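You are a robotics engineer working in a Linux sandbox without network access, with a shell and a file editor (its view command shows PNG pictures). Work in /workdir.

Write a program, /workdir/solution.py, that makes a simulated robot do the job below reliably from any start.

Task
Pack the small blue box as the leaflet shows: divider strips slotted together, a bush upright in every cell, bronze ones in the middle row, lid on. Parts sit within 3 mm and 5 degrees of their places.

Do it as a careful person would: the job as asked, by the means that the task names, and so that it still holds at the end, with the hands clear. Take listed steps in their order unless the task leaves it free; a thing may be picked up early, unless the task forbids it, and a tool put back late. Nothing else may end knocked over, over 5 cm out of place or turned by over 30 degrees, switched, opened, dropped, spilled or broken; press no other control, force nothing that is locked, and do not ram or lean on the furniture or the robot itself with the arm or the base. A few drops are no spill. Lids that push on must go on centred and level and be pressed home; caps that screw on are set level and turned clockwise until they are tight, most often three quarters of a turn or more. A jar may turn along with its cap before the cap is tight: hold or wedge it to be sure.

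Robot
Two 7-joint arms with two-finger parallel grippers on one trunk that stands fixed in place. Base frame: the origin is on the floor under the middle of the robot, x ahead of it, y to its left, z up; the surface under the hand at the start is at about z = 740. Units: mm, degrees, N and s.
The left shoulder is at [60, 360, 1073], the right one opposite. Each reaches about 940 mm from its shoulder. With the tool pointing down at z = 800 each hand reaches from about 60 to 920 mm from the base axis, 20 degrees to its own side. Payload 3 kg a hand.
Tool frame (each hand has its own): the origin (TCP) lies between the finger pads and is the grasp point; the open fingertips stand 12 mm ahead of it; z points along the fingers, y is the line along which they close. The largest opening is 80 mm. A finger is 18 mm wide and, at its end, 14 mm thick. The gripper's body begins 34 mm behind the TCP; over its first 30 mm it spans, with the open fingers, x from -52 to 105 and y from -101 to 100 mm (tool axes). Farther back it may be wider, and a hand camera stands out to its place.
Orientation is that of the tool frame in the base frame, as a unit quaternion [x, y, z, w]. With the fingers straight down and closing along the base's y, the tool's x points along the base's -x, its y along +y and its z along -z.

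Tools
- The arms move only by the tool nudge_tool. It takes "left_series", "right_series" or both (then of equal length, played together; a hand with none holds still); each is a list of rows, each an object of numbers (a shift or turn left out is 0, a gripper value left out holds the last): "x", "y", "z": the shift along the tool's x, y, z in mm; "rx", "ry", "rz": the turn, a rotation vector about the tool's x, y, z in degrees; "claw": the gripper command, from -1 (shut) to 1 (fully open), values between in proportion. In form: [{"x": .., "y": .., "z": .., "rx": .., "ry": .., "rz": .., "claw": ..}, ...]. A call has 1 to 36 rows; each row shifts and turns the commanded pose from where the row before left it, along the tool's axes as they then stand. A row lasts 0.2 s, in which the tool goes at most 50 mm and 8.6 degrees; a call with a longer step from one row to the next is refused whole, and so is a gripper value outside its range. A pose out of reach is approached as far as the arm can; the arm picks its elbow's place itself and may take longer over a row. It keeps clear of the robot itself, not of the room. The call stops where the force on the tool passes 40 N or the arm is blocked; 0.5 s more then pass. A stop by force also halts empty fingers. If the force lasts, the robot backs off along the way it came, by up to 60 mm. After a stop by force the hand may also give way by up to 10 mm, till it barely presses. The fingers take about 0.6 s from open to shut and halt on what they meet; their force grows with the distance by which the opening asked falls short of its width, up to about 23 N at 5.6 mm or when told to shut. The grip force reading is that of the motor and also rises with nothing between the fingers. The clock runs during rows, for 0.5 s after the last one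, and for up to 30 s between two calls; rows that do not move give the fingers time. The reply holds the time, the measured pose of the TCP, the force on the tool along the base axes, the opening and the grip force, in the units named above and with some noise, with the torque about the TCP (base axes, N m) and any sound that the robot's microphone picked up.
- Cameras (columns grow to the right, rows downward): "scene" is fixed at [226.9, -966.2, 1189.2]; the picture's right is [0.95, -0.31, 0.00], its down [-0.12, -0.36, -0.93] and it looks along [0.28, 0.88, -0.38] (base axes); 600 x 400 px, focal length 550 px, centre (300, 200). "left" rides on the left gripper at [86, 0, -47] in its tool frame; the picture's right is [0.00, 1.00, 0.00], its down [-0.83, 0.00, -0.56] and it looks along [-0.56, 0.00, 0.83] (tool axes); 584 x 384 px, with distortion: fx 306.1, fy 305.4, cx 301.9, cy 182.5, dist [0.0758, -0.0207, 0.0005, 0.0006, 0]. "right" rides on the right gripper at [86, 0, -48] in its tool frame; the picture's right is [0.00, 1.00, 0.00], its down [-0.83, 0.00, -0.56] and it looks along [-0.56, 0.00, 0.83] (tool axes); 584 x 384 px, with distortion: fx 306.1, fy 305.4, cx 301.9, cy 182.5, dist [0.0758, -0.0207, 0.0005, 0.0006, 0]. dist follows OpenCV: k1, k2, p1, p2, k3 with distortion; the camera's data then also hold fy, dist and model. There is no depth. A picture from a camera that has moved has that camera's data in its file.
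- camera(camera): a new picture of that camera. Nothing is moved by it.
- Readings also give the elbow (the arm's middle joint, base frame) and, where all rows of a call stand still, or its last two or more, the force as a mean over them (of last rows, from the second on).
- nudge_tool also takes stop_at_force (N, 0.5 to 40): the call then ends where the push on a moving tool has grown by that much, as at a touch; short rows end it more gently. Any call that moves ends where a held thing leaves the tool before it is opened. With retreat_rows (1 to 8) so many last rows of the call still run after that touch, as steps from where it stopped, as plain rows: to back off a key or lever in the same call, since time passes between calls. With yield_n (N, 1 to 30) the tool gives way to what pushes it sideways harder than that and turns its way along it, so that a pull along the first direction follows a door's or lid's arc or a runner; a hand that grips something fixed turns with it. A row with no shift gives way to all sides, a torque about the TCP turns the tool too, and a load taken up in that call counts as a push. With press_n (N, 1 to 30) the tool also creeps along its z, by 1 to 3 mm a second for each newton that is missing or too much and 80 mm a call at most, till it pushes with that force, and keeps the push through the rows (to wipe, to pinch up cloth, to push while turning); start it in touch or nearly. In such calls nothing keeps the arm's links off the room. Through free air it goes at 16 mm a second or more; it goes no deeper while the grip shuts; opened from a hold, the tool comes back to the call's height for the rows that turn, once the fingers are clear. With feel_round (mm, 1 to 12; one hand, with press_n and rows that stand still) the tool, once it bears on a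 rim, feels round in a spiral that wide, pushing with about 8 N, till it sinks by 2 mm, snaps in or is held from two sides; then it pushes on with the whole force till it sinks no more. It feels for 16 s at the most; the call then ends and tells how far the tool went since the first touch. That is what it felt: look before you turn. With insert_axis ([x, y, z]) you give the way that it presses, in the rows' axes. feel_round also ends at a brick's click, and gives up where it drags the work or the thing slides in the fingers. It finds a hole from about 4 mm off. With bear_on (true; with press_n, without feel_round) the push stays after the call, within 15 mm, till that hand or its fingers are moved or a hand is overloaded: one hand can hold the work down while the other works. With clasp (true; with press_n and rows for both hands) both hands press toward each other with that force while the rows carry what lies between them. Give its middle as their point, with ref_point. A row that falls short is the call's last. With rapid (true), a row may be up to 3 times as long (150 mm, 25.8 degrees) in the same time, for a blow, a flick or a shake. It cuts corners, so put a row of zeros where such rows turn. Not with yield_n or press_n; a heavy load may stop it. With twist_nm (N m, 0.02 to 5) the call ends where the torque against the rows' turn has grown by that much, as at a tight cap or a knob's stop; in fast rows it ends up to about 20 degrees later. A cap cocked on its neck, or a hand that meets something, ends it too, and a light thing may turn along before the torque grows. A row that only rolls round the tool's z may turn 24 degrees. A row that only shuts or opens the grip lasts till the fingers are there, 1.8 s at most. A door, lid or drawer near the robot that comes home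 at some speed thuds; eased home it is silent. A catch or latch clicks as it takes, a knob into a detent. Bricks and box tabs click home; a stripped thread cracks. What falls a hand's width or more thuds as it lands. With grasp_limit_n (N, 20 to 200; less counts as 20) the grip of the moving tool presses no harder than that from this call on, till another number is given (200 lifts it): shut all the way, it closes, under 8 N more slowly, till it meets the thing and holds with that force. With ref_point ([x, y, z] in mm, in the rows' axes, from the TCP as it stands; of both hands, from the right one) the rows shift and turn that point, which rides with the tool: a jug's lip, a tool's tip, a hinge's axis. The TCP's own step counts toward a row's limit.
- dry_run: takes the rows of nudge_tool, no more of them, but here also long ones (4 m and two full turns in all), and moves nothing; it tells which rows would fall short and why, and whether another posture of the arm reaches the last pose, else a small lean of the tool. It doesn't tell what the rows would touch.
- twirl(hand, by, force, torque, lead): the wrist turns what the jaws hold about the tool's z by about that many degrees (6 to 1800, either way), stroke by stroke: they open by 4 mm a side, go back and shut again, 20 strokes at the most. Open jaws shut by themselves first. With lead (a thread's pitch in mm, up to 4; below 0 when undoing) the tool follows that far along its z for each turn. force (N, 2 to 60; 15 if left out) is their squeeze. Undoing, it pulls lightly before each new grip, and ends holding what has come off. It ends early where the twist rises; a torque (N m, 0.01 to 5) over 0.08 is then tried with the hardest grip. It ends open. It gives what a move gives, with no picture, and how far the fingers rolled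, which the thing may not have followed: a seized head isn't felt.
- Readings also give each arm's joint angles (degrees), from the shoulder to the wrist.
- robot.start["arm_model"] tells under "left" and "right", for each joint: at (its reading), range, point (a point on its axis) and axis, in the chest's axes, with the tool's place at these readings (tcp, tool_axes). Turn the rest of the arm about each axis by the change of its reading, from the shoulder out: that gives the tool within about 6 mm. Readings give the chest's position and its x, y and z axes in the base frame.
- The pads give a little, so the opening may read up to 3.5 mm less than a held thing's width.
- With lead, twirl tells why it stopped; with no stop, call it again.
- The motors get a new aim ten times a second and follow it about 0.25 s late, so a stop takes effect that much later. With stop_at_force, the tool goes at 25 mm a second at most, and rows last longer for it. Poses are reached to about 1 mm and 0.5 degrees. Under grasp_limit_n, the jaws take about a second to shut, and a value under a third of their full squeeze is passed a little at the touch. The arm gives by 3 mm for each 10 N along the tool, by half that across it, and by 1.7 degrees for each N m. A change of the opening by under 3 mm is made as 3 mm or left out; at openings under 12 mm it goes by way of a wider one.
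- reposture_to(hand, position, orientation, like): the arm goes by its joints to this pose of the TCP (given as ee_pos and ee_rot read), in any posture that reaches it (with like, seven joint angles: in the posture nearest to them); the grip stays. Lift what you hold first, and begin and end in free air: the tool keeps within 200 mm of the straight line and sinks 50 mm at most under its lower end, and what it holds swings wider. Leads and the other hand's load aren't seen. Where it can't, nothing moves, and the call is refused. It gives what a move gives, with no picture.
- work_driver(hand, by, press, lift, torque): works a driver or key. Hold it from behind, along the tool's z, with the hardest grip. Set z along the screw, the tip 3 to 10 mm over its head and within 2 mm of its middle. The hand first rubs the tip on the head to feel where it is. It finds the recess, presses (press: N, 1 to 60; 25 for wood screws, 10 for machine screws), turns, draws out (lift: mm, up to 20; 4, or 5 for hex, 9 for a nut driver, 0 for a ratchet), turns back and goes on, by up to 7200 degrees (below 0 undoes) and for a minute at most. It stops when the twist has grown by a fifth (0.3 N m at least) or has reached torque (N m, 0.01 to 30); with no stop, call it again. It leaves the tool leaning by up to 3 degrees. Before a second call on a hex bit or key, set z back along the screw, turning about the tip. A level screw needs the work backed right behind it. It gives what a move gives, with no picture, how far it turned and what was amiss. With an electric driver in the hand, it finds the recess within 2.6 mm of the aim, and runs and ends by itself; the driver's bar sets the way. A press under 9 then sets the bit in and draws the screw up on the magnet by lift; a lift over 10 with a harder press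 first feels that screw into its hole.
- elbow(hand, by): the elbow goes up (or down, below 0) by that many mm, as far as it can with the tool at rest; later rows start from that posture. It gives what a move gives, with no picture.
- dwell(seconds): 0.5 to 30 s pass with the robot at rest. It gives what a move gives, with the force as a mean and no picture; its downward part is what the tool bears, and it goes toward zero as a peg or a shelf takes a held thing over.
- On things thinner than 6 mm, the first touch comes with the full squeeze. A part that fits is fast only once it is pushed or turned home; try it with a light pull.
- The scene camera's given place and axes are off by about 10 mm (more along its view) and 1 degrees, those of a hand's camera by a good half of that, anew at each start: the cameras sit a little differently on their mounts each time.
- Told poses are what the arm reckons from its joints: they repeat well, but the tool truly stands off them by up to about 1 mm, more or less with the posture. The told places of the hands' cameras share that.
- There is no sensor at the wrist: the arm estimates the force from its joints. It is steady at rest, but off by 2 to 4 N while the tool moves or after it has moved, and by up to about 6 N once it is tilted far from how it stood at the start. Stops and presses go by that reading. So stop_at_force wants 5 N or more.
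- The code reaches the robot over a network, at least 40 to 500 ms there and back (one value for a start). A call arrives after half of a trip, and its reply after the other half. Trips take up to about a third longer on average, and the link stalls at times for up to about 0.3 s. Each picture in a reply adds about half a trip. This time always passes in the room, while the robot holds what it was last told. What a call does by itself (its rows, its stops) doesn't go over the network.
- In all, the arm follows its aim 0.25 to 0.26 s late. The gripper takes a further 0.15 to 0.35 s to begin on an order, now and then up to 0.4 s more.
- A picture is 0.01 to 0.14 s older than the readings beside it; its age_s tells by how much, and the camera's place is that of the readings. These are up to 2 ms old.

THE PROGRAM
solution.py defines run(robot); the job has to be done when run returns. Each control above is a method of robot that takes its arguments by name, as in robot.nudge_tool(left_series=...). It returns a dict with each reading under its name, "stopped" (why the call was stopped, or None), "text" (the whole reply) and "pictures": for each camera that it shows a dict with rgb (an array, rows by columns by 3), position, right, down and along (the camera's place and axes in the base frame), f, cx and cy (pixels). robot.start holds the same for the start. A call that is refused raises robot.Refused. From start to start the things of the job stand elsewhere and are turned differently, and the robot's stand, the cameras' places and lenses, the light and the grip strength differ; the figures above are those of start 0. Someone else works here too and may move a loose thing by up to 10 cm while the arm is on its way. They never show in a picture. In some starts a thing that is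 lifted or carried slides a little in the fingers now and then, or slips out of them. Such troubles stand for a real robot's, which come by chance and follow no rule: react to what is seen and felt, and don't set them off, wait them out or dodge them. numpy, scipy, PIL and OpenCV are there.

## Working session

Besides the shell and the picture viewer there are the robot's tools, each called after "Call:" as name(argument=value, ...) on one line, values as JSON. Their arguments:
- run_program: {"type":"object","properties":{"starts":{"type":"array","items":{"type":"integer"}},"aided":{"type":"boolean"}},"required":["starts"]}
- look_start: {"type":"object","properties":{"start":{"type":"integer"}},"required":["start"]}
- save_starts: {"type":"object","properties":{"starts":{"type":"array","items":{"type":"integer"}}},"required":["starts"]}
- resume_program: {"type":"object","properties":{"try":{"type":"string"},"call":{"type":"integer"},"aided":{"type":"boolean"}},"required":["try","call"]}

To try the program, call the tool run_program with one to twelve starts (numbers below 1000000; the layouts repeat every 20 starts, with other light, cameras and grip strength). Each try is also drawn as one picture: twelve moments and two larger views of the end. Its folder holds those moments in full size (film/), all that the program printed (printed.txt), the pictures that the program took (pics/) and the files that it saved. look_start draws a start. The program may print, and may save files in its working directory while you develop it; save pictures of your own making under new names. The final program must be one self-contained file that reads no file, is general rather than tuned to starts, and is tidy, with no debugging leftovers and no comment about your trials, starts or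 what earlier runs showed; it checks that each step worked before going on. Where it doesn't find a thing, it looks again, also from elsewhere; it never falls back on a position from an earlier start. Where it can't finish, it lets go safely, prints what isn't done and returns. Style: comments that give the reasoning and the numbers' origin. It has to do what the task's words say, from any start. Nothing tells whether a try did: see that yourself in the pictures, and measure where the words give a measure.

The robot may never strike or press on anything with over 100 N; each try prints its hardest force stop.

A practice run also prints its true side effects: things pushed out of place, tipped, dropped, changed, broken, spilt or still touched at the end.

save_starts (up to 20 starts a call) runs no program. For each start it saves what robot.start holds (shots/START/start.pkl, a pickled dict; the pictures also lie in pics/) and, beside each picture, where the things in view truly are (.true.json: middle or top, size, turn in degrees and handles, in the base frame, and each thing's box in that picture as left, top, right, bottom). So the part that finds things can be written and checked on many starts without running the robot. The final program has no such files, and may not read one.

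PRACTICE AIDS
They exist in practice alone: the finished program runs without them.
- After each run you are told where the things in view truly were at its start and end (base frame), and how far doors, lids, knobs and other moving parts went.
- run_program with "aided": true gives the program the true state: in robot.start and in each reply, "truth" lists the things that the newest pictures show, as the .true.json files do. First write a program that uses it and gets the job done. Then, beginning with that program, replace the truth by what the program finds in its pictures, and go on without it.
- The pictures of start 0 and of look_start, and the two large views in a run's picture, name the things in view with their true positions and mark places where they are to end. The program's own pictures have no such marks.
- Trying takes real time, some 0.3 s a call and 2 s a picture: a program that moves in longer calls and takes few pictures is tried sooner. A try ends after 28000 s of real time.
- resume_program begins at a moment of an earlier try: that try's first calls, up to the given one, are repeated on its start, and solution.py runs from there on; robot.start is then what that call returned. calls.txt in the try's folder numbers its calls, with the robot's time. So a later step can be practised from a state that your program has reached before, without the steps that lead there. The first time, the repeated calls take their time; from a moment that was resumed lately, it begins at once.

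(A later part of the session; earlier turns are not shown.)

Call:
run_program(starts=[51,52,53,54,55,56,57,58], aided=true)

```text
start 51: the program ran to its end; ended at 1090 s after 484 calls; force stops 2, the hardest at 40 N; side effects: none; picture: runs/018_start51/film.png
truly, at the start (base frame, mm): small transit box middle [637.0, -77.0, 763.0], turned 29.0 degrees; long divider strip middle [589.0, 207.0, 762.0], turned -83.0 degrees; long divider strip middle [619.0, 211.0, 762.0], turned -83.0 degrees; short divider strip middle [500.0, 196.0, 762.0], turned -83.0 degrees; short divider strip middle [530.0, 200.0, 762.0], turned -83.0 degrees; short divider strip middle [560.0, 203.0, 762.0], turned -83.0 degrees; steel bush middle [656.0, -320.0, 760.0], turned 158.0 degrees; steel bush middle [709.0, -493.0, 760.0], turned -89.0 degrees; steel bush middle [533.0, -268.0, 760.0], turned -66.0 degrees; steel bush middle [825.0, -111.0, 760.0], turned 81.0 degrees; bronze bush middle [552.0, -369.0, 760.0], turned 7.0 degrees; bronze bush middle [710.0, -236.0, 760.0], turned -110.0 degrees; bronze bush middle [638.0, -244.0, 760.0], turned 137.0 degrees; bronze bush middle [615.0, -410.0, 760.0], turned 126.0 degrees; steel bush middle [851.0, -331.0, 760.0], turned -129.0 degrees; steel bush middle [826.0, -476.0, 760.0], turned 56.0 degrees
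truly, at the end (base frame, mm): small transit box middle [637.0, -77.0, 763.0], turned 29.0 degrees; long divider strip middle [647.0, -96.0, 760.0], turned -151.0 degrees; long divider strip middle [626.0, -58.0, 760.0], turned -151.0 degrees; short divider strip middle [566.0, 73.0, 741.0], turned -11.0 degrees; short divider strip middle [530.0, 200.0, 762.0], turned -83.0 degrees; short divider strip middle [560.0, 203.0, 762.0], turned -83.0 degrees; steel bush middle [656.0, -320.0, 760.0], turned 158.0 degrees; steel bush middle [709.0, -493.0, 760.0], turned -89.0 degrees; steel bush middle [533.0, -268.0, 760.0], turned -66.0 degrees; steel bush middle [825.0, -111.0, 760.0], turned 81.0 degrees; bronze bush middle [552.0, -369.0, 760.0], turned 7.0 degrees; bronze bush middle [710.0, -236.0, 760.0], turned -110.0 degrees; bronze bush middle [638.0, -244.0, 760.0], turned 137.0 degrees; bronze bush middle [615.0, -410.0, 760.0], turned 126.0 degrees; steel bush middle [851.0, -331.0, 760.0], turned -129.0 degrees; steel bush middle [826.0, -476.0, 760.0], turned 56.0 degrees
Setback: a part slipped out of the left hand
Setback: a part slipped out of the left hand
Setback: it found no way there; nothing moved
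Setback: it found no way there; nothing moved
Setback: it found no way there; nothing moved
Setback: it found no way there; nothing moved
Not finished: 3 strips and 12 bushes aren't in their places, and the lid isn't on
t 1090.1 real 1206 looks 165

start 52: the program ran to its end; ended at 1102 s after 505 calls; force stops 0; side effects: none; picture: runs/018_start52/film.png
truly, at the start (base frame, mm): small transit box middle [534.0, -17.0, 763.0], turned 72.0 degrees; long divider strip middle [460.0, 276.0, 762.0], turned -92.0 degrees; long divider strip middle [490.0, 275.0, 762.0], turned -92.0 degrees; short divider strip middle [370.0, 279.0, 762.0], turned -92.0 degrees; short divider strip middle [400.0, 278.0, 762.0], turned -92.0 degrees; short divider strip middle [430.0, 277.0, 762.0], turned -92.0 degrees; steel bush middle [560.0, -203.0, 760.0], turned -111.0 degrees; steel bush middle [506.0, -451.0, 760.0], turned 159.0 degrees; steel bush middle [611.0, -365.0, 760.0], turned 155.0 degrees; steel bush middle [434.0, -164.0, 760.0], turned 13.0 degrees; bronze bush middle [683.0, -400.0, 760.0], turned 73.0 degrees; bronze bush middle [518.0, -536.0, 760.0], turned 11.0 degrees; bronze bush middle [673.0, -81.0, 760.0], turned -66.0 degrees; bronze bush middle [410.0, -341.0, 760.0], turned 179.0 degrees; steel bush middle [354.0, -421.0, 760.0], turned 112.0 degrees; steel bush middle [525.0, -344.0, 760.0], turned -74.0 degrees
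truly, at the end (base frame, mm): small transit box middle [568.0, 2.0, 763.0], turned 73.0 degrees; long divider strip middle [489.0, 276.0, 794.0], turned -92.0 degrees; long divider strip middle [490.0, 276.0, 762.0], turned -92.0 degrees; short divider strip middle [370.0, 279.0, 762.0], turned -92.0 degrees; short divider strip middle [400.0, 278.0, 762.0], turned -92.0 degrees; short divider strip middle [430.0, 277.0, 762.0], turned -92.0 degrees; steel bush middle [560.0, -203.0, 760.0], turned -111.0 degrees; steel bush middle [506.0, -451.0, 760.0], turned 159.0 degrees; steel bush middle [611.0, -365.0, 760.0], turned 155.0 degrees; steel bush middle [434.0, -164.0, 760.0], turned 13.0 degrees; bronze bush middle [683.0, -400.0, 760.0], turned 73.0 degrees; bronze bush middle [518.0, -536.0, 760.0], turned 11.0 degrees; bronze bush middle [673.0, -81.0, 760.0], turned -66.0 degrees; bronze bush middle [410.0, -341.0, 760.0], turned 179.0 degrees; steel bush middle [354.0, -421.0, 760.0], turned 112.0 degrees; steel bush middle [525.0, -344.0, 760.0], turned -74.0 degrees
Setback: a part slipped out of the left hand
Setback: a loose long strip wasn't found
Setback: a loose long strip wasn't found
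Setback: a loose long strip wasn't found
Setback: a loose long strip wasn't found
 move
    reply = self.robot.nudge_tool(**{self.name + "_series": rows}, **options)
  File "solution.py", line 2258, in _nudge
    return _Rob.__getattr__(s, "nudge_tool")(**k)
           ~~~~~~~~~~~~~~~~~~~~~~~~~~~~~~~~~^^^^^
  File "solution.py", line 2186, in f
    if _T[0] > _LIMIT[0] or _time.time() - _T0 > 1.7 * _LIMIT[0]: raise RuntimeError('dev time limit')
                                                                  ^^^^^^^^^^^^^^^^^^^^^^^^^^^^^^^^^^^^
RuntimeError: dev time limit

t 1101.2 real 1340 looks 221

start 53: the program ran to its end; ended at 1102 s after 469 calls; force stops 0; side effects: db long1 is still touched; picture: runs/018_start53/film.png
truly, at the start (base frame, mm): small transit box middle [537.0, -42.0, 763.0], turned -60.0 degrees; long divider strip middle [521.0, 203.0, 762.0], turned -90.0 degrees; long divider strip middle [551.0, 204.0, 762.0], turned -90.0 degrees; short divider strip middle [431.0, 203.0, 762.0], turned -90.0 degrees; short divider strip middle [461.0, 203.0, 762.0], turned -90.0 degrees; short divider strip middle [491.0, 203.0, 762.0], turned -90.0 degrees; steel bush middle [549.0, -561.0, 760.0], turned -98.0 degrees; steel bush middle [411.0, -456.0, 760.0], turned 70.0 degrees; steel bush middle [642.0, -251.0, 760.0], turned 86.0 degrees; steel bush middle [506.0, -315.0, 760.0], turned -150.0 degrees; bronze bush middle [637.0, -337.0, 760.0], turned 152.0 degrees; bronze bush middle [581.0, -404.0, 760.0], turned -18.0 degrees; bronze bush middle [717.0, -187.0, 760.0], turned -170.0 degrees; bronze bush middle [541.0, -246.0, 760.0], turned -128.0 degrees; steel bush middle [465.0, -201.0, 760.0], turned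 -42.0 degrees; steel bush middle [509.0, -470.0, 760.0], turned -137.0 degrees
truly, at the end (base frame, mm): small transit box middle [505.0, -63.0, 763.0], turned -59.0 degrees; long divider strip middle [576.0, 203.0, 751.0], turned -92.0 degrees; long divider strip middle [497.0, 71.0, 1047.0], turned 0.0 degrees; short divider strip middle [430.0, 209.0, 762.0], turned -91.0 degrees; short divider strip middle [460.0, 208.0, 762.0], turned -91.0 degrees; short divider strip middle [490.0, 208.0, 762.0], turned -91.0 degrees; steel bush middle [549.0, -561.0, 760.0], turned -98.0 degrees; steel bush middle [411.0, -456.0, 760.0], turned 70.0 degrees; steel bush middle [642.0, -251.0, 760.0], turned 86.0 degrees; steel bush middle [506.0, -315.0, 760.0], turned -150.0 degrees; bronze bush middle [637.0, -337.0, 760.0], turned 152.0 degrees; bronze bush middle [581.0, -404.0, 760.0], turned -18.0 degrees; bronze bush middle [717.0, -187.0, 760.0], turned -170.0 degrees; bronze bush middle [541.0, -246.0, 760.0], turned -128.0 degrees; steel bush middle [465.0, -201.0, 760.0], turned -42.0 degrees; steel bush middle [509.0, -470.0, 760.0], turned -137.0 degrees
Setback: a part slipped out of the left hand
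Setback: a part slipped out of the left hand
Setback: a loose long strip wasn't found
Setback: a loose long strip wasn't found
Setback: the left arm fell short
 move
    reply = self.robot.nudge_tool(**{self.name + "_series": rows}, **options)
  File "solution.py", line 2258, in _nudge
    return _Rob.__getattr__(s, "nudge_tool")(**k)
           ~~~~~~~~~~~~~~~~~~~~~~~~~~~~~~~~~^^^^^
  File "solution.py", line 2186, in f
    if _T[0] > _LIMIT[0] or _time.time() - _T0 > 1.7 * _LIMIT[0]: raise RuntimeError('dev time limit')
                                                                  ^^^^^^^^^^^^^^^^^^^^^^^^^^^^^^^^^^^^
RuntimeError: dev time limit

t 1102.0 real 1288 looks 178

start 54: the program ran to its end; ended at 1049 s after 473 calls; force stops 1, the hardest at 40 N; side effects: none; picture: runs/018_start54/film.png
truly, at the start (base frame, mm): small transit box middle [573.0, 46.0, 763.0], turned -163.0 degrees; long divider strip middle [592.0, 250.0, 762.0], turned -96.0 degrees; long divider strip middle [622.0, 247.0, 762.0], turned -96.0 degrees; short divider strip middle [502.0, 259.0, 762.0], turned -96.0 degrees; short divider strip middle [532.0, 256.0, 762.0], turned -96.0 degrees; short divider strip middle [562.0, 253.0, 762.0], turned -96.0 degrees; steel bush middle [574.0, -344.0, 760.0], turned 69.0 degrees; steel bush middle [687.0, -238.0, 760.0], turned 73.0 degrees; steel bush middle [672.0, -150.0, 760.0], turned 73.0 degrees; steel bush middle [732.0, -16.0, 760.0], turned -11.0 degrees; bronze bush middle [790.0, -164.0, 760.0], turned -1.0 degrees; bronze bush middle [499.0, -212.0, 760.0], turned 85.0 degrees; bronze bush middle [795.0, 19.0, 760.0], turned -61.0 degrees; bronze bush middle [755.0, -347.0, 760.0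], turned -164.0 degrees; steel bush middle [594.0, -205.0, 760.0], turned 155.0 degrees; steel bush middle [641.0, -470.0, 760.0], turned 112.0 degrees
truly, at the end (base frame, mm): small transit box middle [575.0, 41.0, 763.0], turned -165.0 degrees; long divider strip middle [581.0, 20.0, 760.0], turned -165.0 degrees; long divider strip middle [743.0, -89.0, 741.0], turned -15.0 degrees; short divider strip middle [502.0, 259.0, 762.0], turned -96.0 degrees; short divider strip middle [532.0, 256.0, 762.0], turned -96.0 degrees; short divider strip middle [561.0, 253.0, 762.0], turned -96.0 degrees; steel bush middle [574.0, -344.0, 760.0], turned 69.0 degrees; steel bush middle [687.0, -238.0, 760.0], turned 73.0 degrees; steel bush middle [672.0, -150.0, 760.0], turned 73.0 degrees; steel bush middle [732.0, -16.0, 760.0], turned -11.0 degrees; bronze bush middle [790.0, -164.0, 760.0], turned -1.0 degrees; bronze bush middle [499.0, -212.0, 760.0], turned 85.0 degrees; bronze bush middle [795.0, 19.0, 760.0], turned -61.0 degrees; bronze bush middle [755.0, -347.0, 760.0], turned -164.0 degrees; steel bush middle [594.0, -205.0, 760.0], turned 155.0 degrees; steel bush middle [641.0, -470.0, 760.0], turned 112.0 degrees
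Setback: a part slipped out of the left hand
Setback: a part slipped out of the left hand
Setback: it found no way there; nothing moved
Not finished: 4 strips and 12 bushes aren't in their places, and the lid isn't on
t 1048.4 real 1241 looks 138

start 55: the program ran to its end; ended at 893 s after 468 calls; force stops 1, the hardest at 40 N; side effects: none; picture: runs/018_start55/film.png
truly, at the start (base frame, mm): small transit box middle [731.0, -4.0, 763.0], turned 45.0 degrees; long divider strip middle [593.0, 252.0, 762.0], turned -110.0 degrees; long divider strip middle [621.0, 242.0, 762.0], turned -110.0 degrees; short divider strip middle [508.0, 283.0, 762.0], turned -110.0 degrees; short divider strip middle [536.0, 272.0, 762.0], turned -110.0 degrees; short divider strip middle [565.0, 262.0, 762.0], turned -110.0 degrees; steel bush middle [748.0, -346.0, 760.0], turned -107.0 degrees; steel bush middle [817.0, -173.0, 760.0], turned 102.0 degrees; steel bush middle [560.0, -152.0, 760.0], turned -146.0 degrees; steel bush middle [746.0, -161.0, 760.0], turned 126.0 degrees; bronze bush middle [694.0, -233.0, 760.0], turned -12.0 degrees; bronze bush middle [634.0, -348.0, 760.0], turned -142.0 degrees; bronze bush middle [539.0, -469.0, 760.0], turned 78.0 degrees; bronze bush middle [569.0, 72.0, 760.0], turned 152.0 degrees; steel bush middle [514.0, -314.0, 760.0], turned 74.0 degrees; steel bush middle [630.0, -445.0, 760.0], turned -55.0 degrees
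truly, at the end (base frame, mm): small transit box middle [689.0, -17.0, 763.0], turned 45.0 degrees; long divider strip middle [704.0, -32.0, 760.0], turned -135.0 degrees; long divider strip middle [673.0, -1.0, 760.0], turned -135.0 degrees; short divider strip middle [689.0, -17.0, 760.0], turned 135.0 degrees; short divider strip middle [658.0, -47.0, 760.0], turned -45.0 degrees; short divider strip middle [720.0, 15.0, 760.0], turned -45.0 degrees; steel bush middle [748.0, -346.0, 760.0], turned -107.0 degrees; steel bush middle [817.0, -173.0, 760.0], turned 102.0 degrees; steel bush middle [560.0, -152.0, 760.0], turned -146.0 degrees; steel bush middle [746.0, -161.0, 760.0], turned 126.0 degrees; bronze bush middle [694.0, -233.0, 760.0], turned -12.0 degrees; bronze bush middle [634.0, -348.0, 760.0], turned -142.0 degrees; bronze bush middle [539.0, -469.0, 760.0], turned 78.0 degrees; bronze bush middle [569.0, 72.0, 760.0], turned 152.0 degrees; steel bush middle [514.0, -314.0, 760.0], turned 74.0 degrees; steel bush middle [630.0, -445.0, 760.0], turned -55.0 degrees
Setback: a part slipped out of the left hand
Setback: a loose long strip wasn't found
Setback: a part slipped out of the left hand
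Setback: a part slipped out of the left hand
The box is packed.
t 892.7 real 1131 looks 177

start 56: the program ran to its end; ended at 726 s after 308 calls; force stops 0; side effects: none; picture: runs/018_start56/film.png
truly, at the start (base frame, mm): small transit box middle [634.0, 21.0, 763.0], turned -174.0 degrees; long divider strip middle [492.0, 227.0, 762.0], turned -90.0 degrees; long divider strip middle [522.0, 227.0, 762.0], turned -90.0 degrees; short divider strip middle [402.0, 227.0, 762.0], turned -90.0 degrees; short divider strip middle [432.0, 227.0, 762.0], turned -90.0 degrees; short divider strip middle [462.0, 227.0, 762.0], turned -90.0 degrees; steel bush middle [493.0, -78.0, 760.0], turned 67.0 degrees; steel bush middle [595.0, -136.0, 760.0], turned 75.0 degrees; steel bush middle [689.0, -100.0, 760.0], turned 133.0 degrees; steel bush middle [669.0, -315.0, 760.0], turned -124.0 degrees; bronze bush middle [623.0, -196.0, 760.0], turned 91.0 degrees; bronze bush middle [499.0, -286.0, 760.0], turned 170.0 degrees; bronze bush middle [490.0, -203.0, 760.0], turned -100.0 degrees; bronze bush middle [603.0, -289.0, 760.0], turned -92.0 degrees; steel bush middle [509.0, -444.0, 760.0], turned 156.0 degrees; steel bush middle [611.0, -415.0, 760.0], turned 89.0 degrees
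truly, at the end (base frame, mm): small transit box middle [647.0, -8.0, 763.0], turned -160.0 degrees; long divider strip middle [542.0, 68.0, 741.0], turned -115.0 degrees; long divider strip middle [522.0, 227.0, 762.0], turned -90.0 degrees; short divider strip middle [402.0, 227.0, 762.0], turned -90.0 degrees; short divider strip middle [432.0, 227.0, 762.0], turned -90.0 degrees; short divider strip middle [462.0, 227.0, 762.0], turned -90.0 degrees; steel bush middle [493.0, -78.0, 760.0], turned 67.0 degrees; steel bush middle [595.0, -136.0, 760.0], turned 75.0 degrees; steel bush middle [689.0, -100.0, 760.0], turned 133.0 degrees; steel bush middle [669.0, -315.0, 760.0], turned -124.0 degrees; bronze bush middle [623.0, -196.0, 760.0], turned 91.0 degrees; bronze bush middle [499.0, -286.0, 760.0], turned 170.0 degrees; bronze bush middle [490.0, -203.0, 760.0], turned -100.0 degrees; bronze bush middle [603.0, -289.0, 760.0], turned -92.0 degrees; steel bush middle [509.0, -444.0, 760.0], turned 156.0 degrees; steel bush middle [611.0, -415.0, 760.0], turned 89.0 degrees
Setback: a part slipped out of the left hand
Not finished: 5 strips and 12 bushes aren't in their places, and the lid isn't on
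t 725.6 real 870 looks 105

start 57: the program ran to its end; ended at 860 s after 379 calls; force stops 1, the hardest at 40 N; side effects: none; picture: runs/018_start57/film.png
truly, at the start (base frame, mm): small transit box middle [630.0, 50.0, 763.0], turned 48.0 degrees; long divider strip middle [497.0, 331.0, 762.0], turned -67.0 degrees; long divider strip middle [525.0, 342.0, 762.0], turned -67.0 degrees; short divider strip middle [414.0, 296.0, 762.0], turned -67.0 degrees; short divider strip middle [442.0, 308.0, 762.0], turned -67.0 degrees; short divider strip middle [470.0, 319.0, 762.0], turned -67.0 degrees; steel bush middle [418.0, -223.0, 760.0], turned -62.0 degrees; steel bush middle [535.0, -448.0, 760.0], turned -69.0 degrees; steel bush middle [628.0, -212.0, 760.0], turned -110.0 degrees; steel bush middle [383.0, -49.0, 760.0], turned -4.0 degrees; bronze bush middle [502.0, -265.0, 760.0], turned -25.0 degrees; bronze bush middle [464.0, -131.0, 760.0], turned 152.0 degrees; bronze bush middle [423.0, -318.0, 760.0], turned 2.0 degrees; bronze bush middle [587.0, -303.0, 760.0], turned -17.0 degrees; steel bush middle [477.0, -325.0, 760.0], turned -175.0 degrees; steel bush middle [632.0, -379.0, 760.0], turned -129.0 degrees
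truly, at the end (base frame, mm): small transit box middle [630.0, 50.0, 763.0], turned 48.0 degrees; long divider strip middle [498.0, 331.0, 762.0], turned -67.0 degrees; long divider strip middle [525.0, 343.0, 762.0], turned -67.0 degrees; short divider strip middle [415.0, 296.0, 762.0], turned -67.0 degrees; short divider strip middle [442.0, 308.0, 762.0], turned -67.0 degrees; short divider strip middle [470.0, 319.0, 762.0], turned -67.0 degrees; steel bush middle [418.0, -223.0, 760.0], turned -62.0 degrees; steel bush middle [535.0, -448.0, 760.0], turned -69.0 degrees; steel bush middle [628.0, -212.0, 760.0], turned -110.0 degrees; steel bush middle [383.0, -49.0, 760.0], turned -4.0 degrees; bronze bush middle [502.0, -265.0, 760.0], turned -25.0 degrees; bronze bush middle [464.0, -131.0, 760.0], turned 152.0 degrees; bronze bush middle [423.0, -318.0, 760.0], turned 2.0 degrees; bronze bush middle [587.0, -303.0, 760.0], turned -17.0 degrees; steel bush middle [477.0, -325.0, 760.0], turned -175.0 degrees; steel bush middle [632.0, -379.0, 760.0], turned -129.0 degrees
Setback: a part slipped out of the left hand
Setback: a part slipped out of the left hand
Not finished: 5 strips and 12 bushes aren't in their places, and the lid isn't on
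t 860.4 real 1027 looks 122

start 58: the program ran to its end; ended at 1105 s after 479 calls; force stops 0; side effects: none; picture: runs/018_start58/film.png
truly, at the start (base frame, mm): small transit box middle [707.0, -13.0, 763.0], turned -58.0 degrees; long divider strip middle [616.0, 212.0, 762.0], turned -82.0 degrees; long divider strip middle [646.0, 216.0, 762.0], turned -82.0 degrees; short divider strip middle [527.0, 200.0, 762.0], turned -82.0 degrees; short divider strip middle [557.0, 204.0, 762.0], turned -82.0 degrees; short divider strip middle [587.0, 208.0, 762.0], turned -82.0 degrees; steel bush middle [608.0, -422.0, 760.0], turned 173.0 degrees; steel bush middle [774.0, -299.0, 760.0], turned -147.0 degrees; steel bush middle [544.0, 23.0, 760.0], turned -122.0 degrees; steel bush middle [681.0, -426.0, 760.0], turned 7.0 degrees; bronze bush middle [637.0, -216.0, 760.0], turned -75.0 degrees; bronze bush middle [561.0, -47.0, 760.0], turned 26.0 degrees; bronze bush middle [804.0, -192.0, 760.0], turned 54.0 degrees; bronze bush middle [671.0, -312.0, 760.0], turned 114.0 degrees; steel bush middle [500.0, -177.0, 760.0], turned 38.0 degrees; steel bush middle [563.0, -262.0, 760.0], turned 165.0 degrees
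truly, at the end (base frame, mm): small transit box middle [700.0, -1.0, 763.0], turned -58.0 degrees; long divider strip middle [719.0, 10.0, 760.0], turned -58.0 degrees; long divider strip middle [681.0, -13.0, 760.0], turned -58.0 degrees; short divider strip middle [700.0, -1.0, 760.0], turned -148.0 degrees; short divider strip middle [610.0, 92.0, 741.0], turned -136.0 degrees; short divider strip middle [594.0, 205.0, 762.0], turned -81.0 degrees; steel bush middle [608.0, -422.0, 760.0], turned 173.0 degrees; steel bush middle [774.0, -299.0, 760.0], turned -147.0 degrees; steel bush middle [540.0, 19.0, 760.0], turned -125.0 degrees; steel bush middle [681.0, -426.0, 760.0], turned 7.0 degrees; bronze bush middle [637.0, -216.0, 760.0], turned -75.0 degrees; bronze bush middle [561.0, -47.0, 760.0], turned 26.0 degrees; bronze bush middle [804.0, -192.0, 760.0], turned 54.0 degrees; bronze bush middle [671.0, -312.0, 760.0], turned 114.0 degrees; steel bush middle [500.0, -177.0, 760.0], turned 38.0 degrees; steel bush middle [563.0, -262.0, 760.0], turned 165.0 degrees
Setback: a part slipped out of the left hand
Setback: a part slipped out of the left hand
Setback: the fingers missed the fallen strip
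 move
    reply = self.robot.nudge_tool(**{self.name + "_series": rows}, **options)
  File "solution.py", line 2258, in _nudge
    return _Rob.__getattr__(s, "nudge_tool")(**k)
           ~~~~~~~~~~~~~~~~~~~~~~~~~~~~~~~~~^^^^^
  File "solution.py", line 2186, in f
    if _T[0] > _LIMIT[0] or _time.time() - _T0 > 1.7 * _LIMIT[0]: raise RuntimeError('dev time limit')
                                                                  ^^^^^^^^^^^^^^^^^^^^^^^^^^^^^^^^^^^^
RuntimeError: dev time limit

t 1104.0 real 1226 looks 170
```

```bash
cd /workdir; ls; ls dev; wc -l dev/p1.py dev/p2.py dev/stray.py dev/lost.py dev/p3.py dev/tail.py; cat dev/mk.sh; cat dev/lg.sh
```

```text
dev
pics
runs
shots
solution.py
start0
ed.py
exlib.py
lg.sh
lost.py
m1.py
m2.py
mk.sh
mont.py
off.py
p1.py
p2.py
p3.py
p3_old.py
rebuild.py
stray.py
stray_old.py
t1.py
t10.py
t11.py
t12.py
t13.py
t14.py
t15.py
t16.py
t17.py
t18.py
t19.py
t2.py
t20.py
t21.py
t22.py
t23.py
t24.py
t25.py
t26.py
t27.py
t28.py
t29.py
t3.py
t30.py
t31.py
t32.py
t33.py
t34.py
t4.py
t5.py
t6.py
t7.py
t8.py
t9.py
tail.py
v0.py
vw.py
x_drop.py
x_knock.py
x_mount.py
x_sdrop.py
x_sdrop2.py
x_slip.py
   406 dev/p1.py
   413 dev/p2.py
   166 dev/stray.py
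   125 dev/lost.py
  1053 dev/p3.py
    81 dev/tail.py
  2244 total
#!/bin/bash
cd /workdir; cat dev/p1.py dev/p2.py dev/stray.py dev/lost.py dev/p3.py > solution.py
[ "$1" = final ] || cat dev/tail.py >> solution.py
python -m py_compile solution.py && rm -rf __pycache__; wc -l solution.py
#!/bin/bash
# lg.sh run from to : all lines in a time window ; lg.sh run : events only
f=/workdir/runs/${1/_/_start}/log.txt
if [ -z "$2" ]; then grep -E '!!!|STRAYS|FIND|CELLS|LID|>>|Trace' $f | grep -v 'changed by as much' | cut -c1-${W:-170}
else awk -v a=$2 -v b=$3 '$1>=a && $1<=b' $f | sed -e 's/<advance<run//; s/  */ /g' | cut -c1-${W:-175}; fi
```

```bash
cd /workdir; cat dev/p1.py
```

```text
"""Pack the small blue box: two long strips, three short strips, four bronze bushes in the
middle row, eight steel bushes, lid (the leaflet's order).

The left hand sets the strips and the lid, the right hand the bushes. Everything is found with
the hand cameras, which are first calibrated on the box. Units: mm, degrees, N; base frame.
"""
from itertools import islice, permutations

import cv2
import numpy as np
from scipy.ndimage import gaussian_filter, map_coordinates, maximum_filter
from scipy.spatial import cKDTree
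from scipy.spatial.transform import Rotation

# Sizes of the parts, measured in calibrated pictures.
TABLE = 740.0                             # bench top, from the task; refined per arm
BOX = np.array([178.5, 134.5, 46.6])      # outside; the box's own x runs along its long side
WALL = 2.8
FLOOR = 3.5                               # the box's floor above the bench
PITCH = 44.0                              # from cell to cell and from strip to strip
STRIP_LENGTH = {"long": 171.6, "short": 127.6}
STRIP_HEIGHT, STRIP_THICK = 32.0, 3.0
SLOT_MOUTH = 3.8                          # half the width of a slot at its chamfered mouth
RACK = np.array([111.0, 140.0, 15.0])     # its x runs along the grooves
RACK_TOP = 38.0                           # top edge of a strip that stands in the rack
RACK_PITCH = 30.0
BUSH_OUT, BUSH_IN, BUSH_HEIGHT = 18.0, 14.0, 40.0
LID = np.array([185.0, 141.0])
SKIRT = 7.7                               # how far the lid comes down over the box's walls
HANDLE = np.array([54.8, 13.3, 16.3])     # as its outline shows it, edges rounded off
HANDLE_TOP = 29.2                         # above the lower edge of the skirt
BENCH_COLOUR = np.array([190.0, 158.0, 115.0])   # pictures are balanced to give the bench this

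UP = np.array([0.0, 0.0, 1.0])


class Setback(Exception):
    """A step went wrong; it can be tried again after a fresh look."""


# ---------------------------------------------------------------------------- geometry

def turn(axis, degrees):
    return Rotation.from_euler(axis, degrees, degrees=True).as_matrix()


def rotvec(degrees):
    return Rotation.from_rotvec(degrees, degrees=True).as_matrix()


def as_rotvec(matrix):
    return Rotation.from_matrix(matrix).as_rotvec(degrees=True)


def heading(degrees):
    return np.array([np.cos(np.radians(degrees)), np.sin(np.radians(degrees)), 0.0])


def bearing(vector):
    return np.degrees(np.arctan2(vector[1], vector[0]))


def wrap(angle, period=360.0):
    return (angle + period / 2) % period - period / 2


def at(point, z):
    return np.array([point[0], point[1], z], float)


def apart(a, b):
    return float(np.hypot(a[0] - b[0], a[1] - b[1]))


def distances(points, place):
    """From each of many points to one place, as seen from above."""
    return np.linalg.norm(points[..., :2] - place[:2], axis=-1)


class Pose:
    """A frame: origin p and axes R (columns)."""

    def __init__(self, p, R):
        self.p, self.R = np.array(p, float), np.array(R, float)

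    @staticmethod
    def flat(x, y, z, yaw):
        return Pose([x, y, z], turn("z", yaw))

    @property
    def yaw(self):
        return bearing(self.R[:, 0])

    def __call__(self, points):
        return np.asarray(points, float) @ self.R.T + self.p

    def __mul__(self, other):
        return Pose(self(other.p), self.R @ other.R)

    def inverse(self):
        return Pose(-self.p @ self.R, self.R.T)

    def local(self, points):
        return (np.asarray(points, float) - self.p) @ self.R

    def shifted(self, by):
        return Pose(self.p + by, self.R)

    def raised(self, by):
        return self.shifted(by * UP)

    def spun(self, degrees):
        return Pose(self.p, self.R @ turn("z", degrees))

    def nudged(self, six):
        """Shifted and turned in its own axes by x, y, z, rx, ry, rz."""
        return self * Pose(six[:3], rotvec(six[3:6]))


def tool_pose(point, yaw, pitch=0.0):
    """Fingers down. The camera looks toward the yaw; the pitch tips its view downward."""
    return Pose(point, turn("z", yaw) @ turn("y", pitch + 180.0))


def tool_yaw(pose):
    return bearing(pose.R[:, 1]) - 90.0


def box_place(x, y, height, yaw=0.0):
    return Pose.flat(x * PITCH, y * PITCH, FLOOR + height, yaw)


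# The leaflet's order. Places are in the box's frame, at the top of a strip or a bush.
STRIP_PLACES = ([("long", box_place(0, y, STRIP_HEIGHT)) for y in (-0.5, 0.5)]
                + [("short", box_place(x, 0, STRIP_HEIGHT, 90)) for x in (0, -1, 1)])
BUSH_PLACES = [("steel" if y else "bronze", box_place(x, y, BUSH_HEIGHT))
               for y in (0, -1, 1) for x in (-1.5, 1.5, -0.5, 0.5)]
LID_PLACE = Pose.flat(0, 0, BOX[2] - SKIRT, 0)


# ---------------------------------------------------------------------------- pictures

class View:
    """One picture of a hand camera, corrected by that arm's latest calibration."""

    def __init__(self, picture, arm):
        self.arm = arm
        self.raw = picture["rgb"]
        axes = np.array([picture["right"], picture["down"], picture["along"]]).T
        self.told = Pose(picture["position"], Rotation.from_matrix(axes).as_matrix())
        self.f = np.array([picture["f"], picture.get("fy", picture["f"])])
        # The centre is told from the picture's corner; array indices count pixel middles.
        self.centre = np.array([picture["cx"], picture["cy"]]) - 0.5
        self.dist = np.array(picture.get("dist", np.zeros(5)), float)
        self.opening = arm.opening

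    @property
    def rgb(self):
        return self.raw * self.arm.balance.astype(np.float32)

    @property
    def camera(self):
        return self.told.shifted(-self.arm.offset) * self.arm.camera_error

    @property
    def tool(self):
        return self.told.shifted(-self.arm.offset) * self.arm.mount.inverse()

    def project(self, points):
        q = self.camera.local(points)
        depth = np.maximum(q[..., 2], 1.0)
        x, y = q[..., 0] / depth, q[..., 1] / depth
        k1, k2, p1, p2, k3 = self.dist
        r2 = np.minimum(x * x + y * y, 2.0)   # the polynomial folds back outside the picture
        gain = 1 + r2 * (k1 + r2 * (k2 + r2 * k3))
        u = x * gain + 2 * p1 * x * y + p2 * (r2 + 2 * x * x)
        v = y * gain + p1 * (r2 + 2 * y * y) + 2 * p2 * x * y
        return np.stack([u, v], -1) * self.f + self.centre

    def rays(self, pixels):
        """The directions in which these pixels look."""
        plane = cv2.undistortPoints(((pixels - self.centre) / self.f).reshape(-1, 1, 2),
                                    np.eye(3), self.dist).reshape(pixels.shape)
        return np.insert(plane, 2, 1.0, axis=-1) @ self.camera.R.T

    def outline(self, points, margin=0):
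        """Mask of the pixels that a convex body covers."""
        mask = np.zeros(self.raw.shape[:2], np.uint8)
        pixels = np.clip(self.project(points), -3000, 3000).astype(np.float32)
        cv2.fillConvexPoly(mask, np.round(cv2.convexHull(pixels)).astype(np.int32), 1)
        return cv2.dilate(mask, np.ones((2 * margin + 1,) * 2, np.uint8)) > 0

    def clear(self, load=None):
        """Mask of the pixels hidden neither by the fingers nor by a load (tool frame)."""
        hidden = np.zeros(self.raw.shape[:2], bool)
        for side in (-1, 1):
            for section in (((13, 14), (-9, 16)), ((-8, 16), (-34, 34))):    # (z, thickness)
                corners = [[x, side * (self.opening / 2 + y), z] for z, thick in section
                           for x in (-10, 10) for y in (-1, thick)]
                hidden |= self.outline(self.tool(corners), 3)
        if load is not None:
            hidden |= self.outline(self.tool(load), 4)
        return ~hidden

    def sample(self, image, pixels, outside=np.nan):
        where = [pixels[..., 1], pixels[..., 0]]
        if image.ndim == 2:
            return map_coordinates(image, where, output=np.float32, order=1, cval=outside)
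        return np.stack([self.sample(image[..., c], pixels, outside) for c in range(3)], -1)

    def sees(self, points, clear=None):
        clear = self.clear() if clear is None else clear
        return self.sample(clear.astype(np.float32), self.project(points), 0.0) > 0.99

    def rectified(self, points):
        """The picture laid on a grid of points, and where on the grid it shows something."""
        pixels = self.project(points).astype(np.float32)
        image = cv2.remap(self.rgb, pixels, None, cv2.INTER_LINEAR,
                          borderMode=cv2.BORDER_REPLICATE)
        return image, cv2.remap(self.clear().astype(np.float32), pixels, None,
                                cv2.INTER_LINEAR) > 0.99


class Grid:
    """A level raster; rows run along the base's x and columns along its y."""

    def __init__(self, low, high, step):
        self.low, self.step = np.array(low[:2], float), step
        xs, ys = (np.arange(low[i], high[i], step) for i in (0, 1))
        self.xy = np.stack(np.meshgrid(xs, ys, indexing="ij"), -1)
        self.shape = self.xy.shape[:2]

    def points(self, z):
        return np.dstack([self.xy, np.full(self.shape, z)])

    def share(self, views, z, test):
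        """For each cell, the share of the views in which test(colour) holds, and their count."""
        hits, count = np.zeros(self.shape), np.zeros(self.shape)
        for view in views:
            image, seen = view.rectified(self.points(z))
            hits += test(image) & seen
            count += seen
        return hits / np.maximum(count, 1), count

    def blobs(self, mask):
        """Area, middle, long side, short side and yaw of each blob, the largest first."""
        count, labels, stats, _ = cv2.connectedComponentsWithStats(mask.astype(np.uint8))
        found = []
        for k in range(1, count):
            area = stats[k, cv2.CC_STAT_AREA] * self.step ** 2
            if area > 100:
                middle, (a, b), yaw = cv2.minAreaRect(self.xy[labels == k].astype(np.float32))
                found.append((area, np.array(middle), max(a, b) + self.step,
                              min(a, b) + self.step, yaw if a > b else yaw + 90))
        return sorted(found, key=lambda blob: -blob[0])


# All of the bench that the hands can work on.
BENCH = Grid((230, -680), (1030, 560), 2.0)


def warmth(rgb):
    """Red against blue, whatever the brightness: -1 is pure blue, 0 grey, 1 pure orange."""
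    return (rgb[..., 0] - rgb[..., 2]) / (rgb[..., 0] + rgb[..., 2] + 8.0)


def is_blue(rgb):
    return warmth(rgb) < -0.35


# ---------------------------------------------------------------------------- edge fitting

class Edges:
    """Points on a model's edges, each with the edge's direction and a way out of the face."""

    def __init__(self, points, along, outward):
        self.points = np.array(points, float).reshape(-1, 3)
        self.along = np.broadcast_to(np.array(along, float), self.points.shape)
        self.outward = np.broadcast_to(np.array(outward, float), self.points.shape)

    @staticmethod
    def line(a, b, outward, step):
        a, b = np.array(a, float), np.array(b, float)
        length = np.linalg.norm(b - a)
        return Edges(np.linspace(a, b, max(3, int(length / step))), (b - a) / length, outward)

    @staticmethod
    def circle(radius, z, sign, count=72):
        rays = np.array([heading(a) for a in np.arange(count) * 360.0 / count])
        return Edges(rays * radius + z * UP, np.cross(UP, rays), sign * rays)

    @staticmethod
    def join(parts):
        return Edges(*(np.vstack([getattr(part, name) for part in parts])
                       for name in ("points", "along", "outward")))


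def block_outline(size, eye, base=0.0, trim=3.0, step=2.5, grazing=(0.0,)):
    """The edges of a block that make its outline as seen from eye (in the block's frame).

    A side face counts as seen from a certain slope on; grazing lists the slopes to allow for.
    """
    half = size / 2
    middle = (base + half[2]) * UP
    eye, parts = eye - middle, []
    limits = [half + slope * abs(eye[2]) * np.array([1, 1, 0]) for slope in grazing]
    for axis in range(3):
        i, j = (k for k in range(3) if k != axis)
        for si in (-1, 1):
            for sj in (-1, 1):
                if any((si * eye[i] > limit[i]) != (sj * eye[j] > limit[j]) for limit in limits):
                    out = si * np.eye(3)[i] + sj * np.eye(3)[j]
                    run = np.eye(3)[axis] * (half[axis] - trim)
                    parts.append(Edges.line(middle + out * half - run, middle + out * half + run,
                                            out, step))
    return Edges.join(parts)


def blue_border(steps, inside, outside):
    """How strongly a colour step leads from a blue thing to something that isn't blue."""
    within, beyond = inside[..., 2] - inside[..., 0], outside[..., 2] - outside[..., 0]
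    return (steps[..., 0] - steps[..., 2]) * (within > 5) * (beyond < 0.6 * within)


def darker_outside(steps, inside, outside):
    return -steps.mean(-1)


def any_border(steps, inside, outside):
    return np.sqrt((steps ** 2).mean(-1))


def search_edges(view, clear, pose, edges, contrast, reach):
    """Look across each model edge, reach pixels to either side, for the real one.

    Returns the visible model points, the pixels found, the edges' normals in the picture and
    the strength of each find.
    """
    pixels = view.project(pose(edges.points))
    tangent = view.project(pose(edges.points + 0.2 * edges.along)) - pixels
    normal = tangent[:, ::-1] * [1, -1] / (np.linalg.norm(tangent, axis=1)[:, None] + 1e-9)
    out = view.project(pose(edges.points + 0.2 * edges.outward)) - pixels
    normal *= np.where((out * normal).sum(1) < 0, -1, 1)[:, None]
    offsets = np.arange(-reach - 4, reach + 4.1, 0.5)
    track = pixels[:, None] + offsets[:, None] * normal[:, None]
    free = view.sample(clear.astype(np.float32), track, 0.0) > 0.99
    visible = free[:, np.abs(offsets) <= 4].all(1)
    colours = view.sample(view.rgb, track[visible], 0.0)
    free = free[visible, :-8] & free[visible, 8:]
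    offsets = offsets[4:-4]
    # A step is taken over 2 pixels, the colours on its two sides 2 pixels away from it.
    response = free * np.maximum(contrast(colours[:, 6:-2] - colours[:, 2:-6],
                                          colours[:, :-8], colours[:, 8:]), 0)
    nearness = np.exp(-0.5 * (offsets / reach) ** 2) * (np.abs(offsets) <= reach)
    peaks = response >= maximum_filter(response, (1, 5))
    window = (response * peaks * nearness).argmax(1).clip(3, len(offsets) - 4)[:, None]
    window = window + np.arange(-3, 4)
    around = np.take_along_axis(response, window, 1)
    strength = around[:, 3]
    weight = np.maximum(around - 0.5 * strength[:, None], 0) + 1e-9
    shift = (weight * offsets[window]).sum(1) / weight.sum(1)
    found = pixels[visible] + shift[:, None] * normal[visible]
    return edges.points[visible], found, normal[visible], strength


class Fit:
    """Moves a model until its edges lie on those in the pictures.

    place(x, view) gives the model's pose for the parameters x, and edges(eye) its edges as
    seen from a point in its own frame. spread says how far each parameter may plausibly be
    from its first value. Afterwards share is the part of the visible edge points that lie
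    within snug pixels of the model, and doubt is each parameter's standard error.
    """

    def __init__(self, views, place, edges, contrast, first, spread, reaches,
                 load=None, least=6.0, snug=1.0):
        first, spread = np.array(first, float), np.array(spread, float)
        clear = [view.clear(load) for view in views]
        self.x, self.share, self.count, self.doubt = first, 0.0, 0, spread
        for reach in reaches:
            finds, visible = [], 0
            for view, mask in zip(views, clear):
                pose = place(self.x, view)
                points, pixels, normal, strength = search_edges(
                    view, mask, pose, edges(pose.local(view.camera.p)), contrast, reach)
                good = strength > least
                visible += len(good)
                finds.append((view, points[good], pixels[good], normal[good]))

            def misfit(x):
                return np.concatenate([((view.project(place(x, view)(points)) - pixels)
                                        * normal).sum(1) for view, points, pixels, normal in finds])

            # Cauchy weights, renewed a few times, let stray finds fade out.
            scale = max(0.4, reach / 6)
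            for _ in range(4):
                error = misfit(self.x)
                slope = np.array([misfit(self.x + 0.01 * e) - error
                                  for e in np.eye(len(first))]).T / 0.01
                weight = 1 / (1 + (error / scale) ** 2)
                normal_matrix = (slope.T * weight) @ slope + np.diag(spread ** -2)
                pull = slope.T @ (weight * error) + (self.x - first) / spread ** 2
                self.x = self.x - np.linalg.solve(normal_matrix, pull)
            self.count = int((np.abs(misfit(self.x)) < snug).sum())
            self.share = self.count / max(visible, 1)
            self.doubt = np.sqrt(np.diag(np.linalg.inv(normal_matrix)))
```

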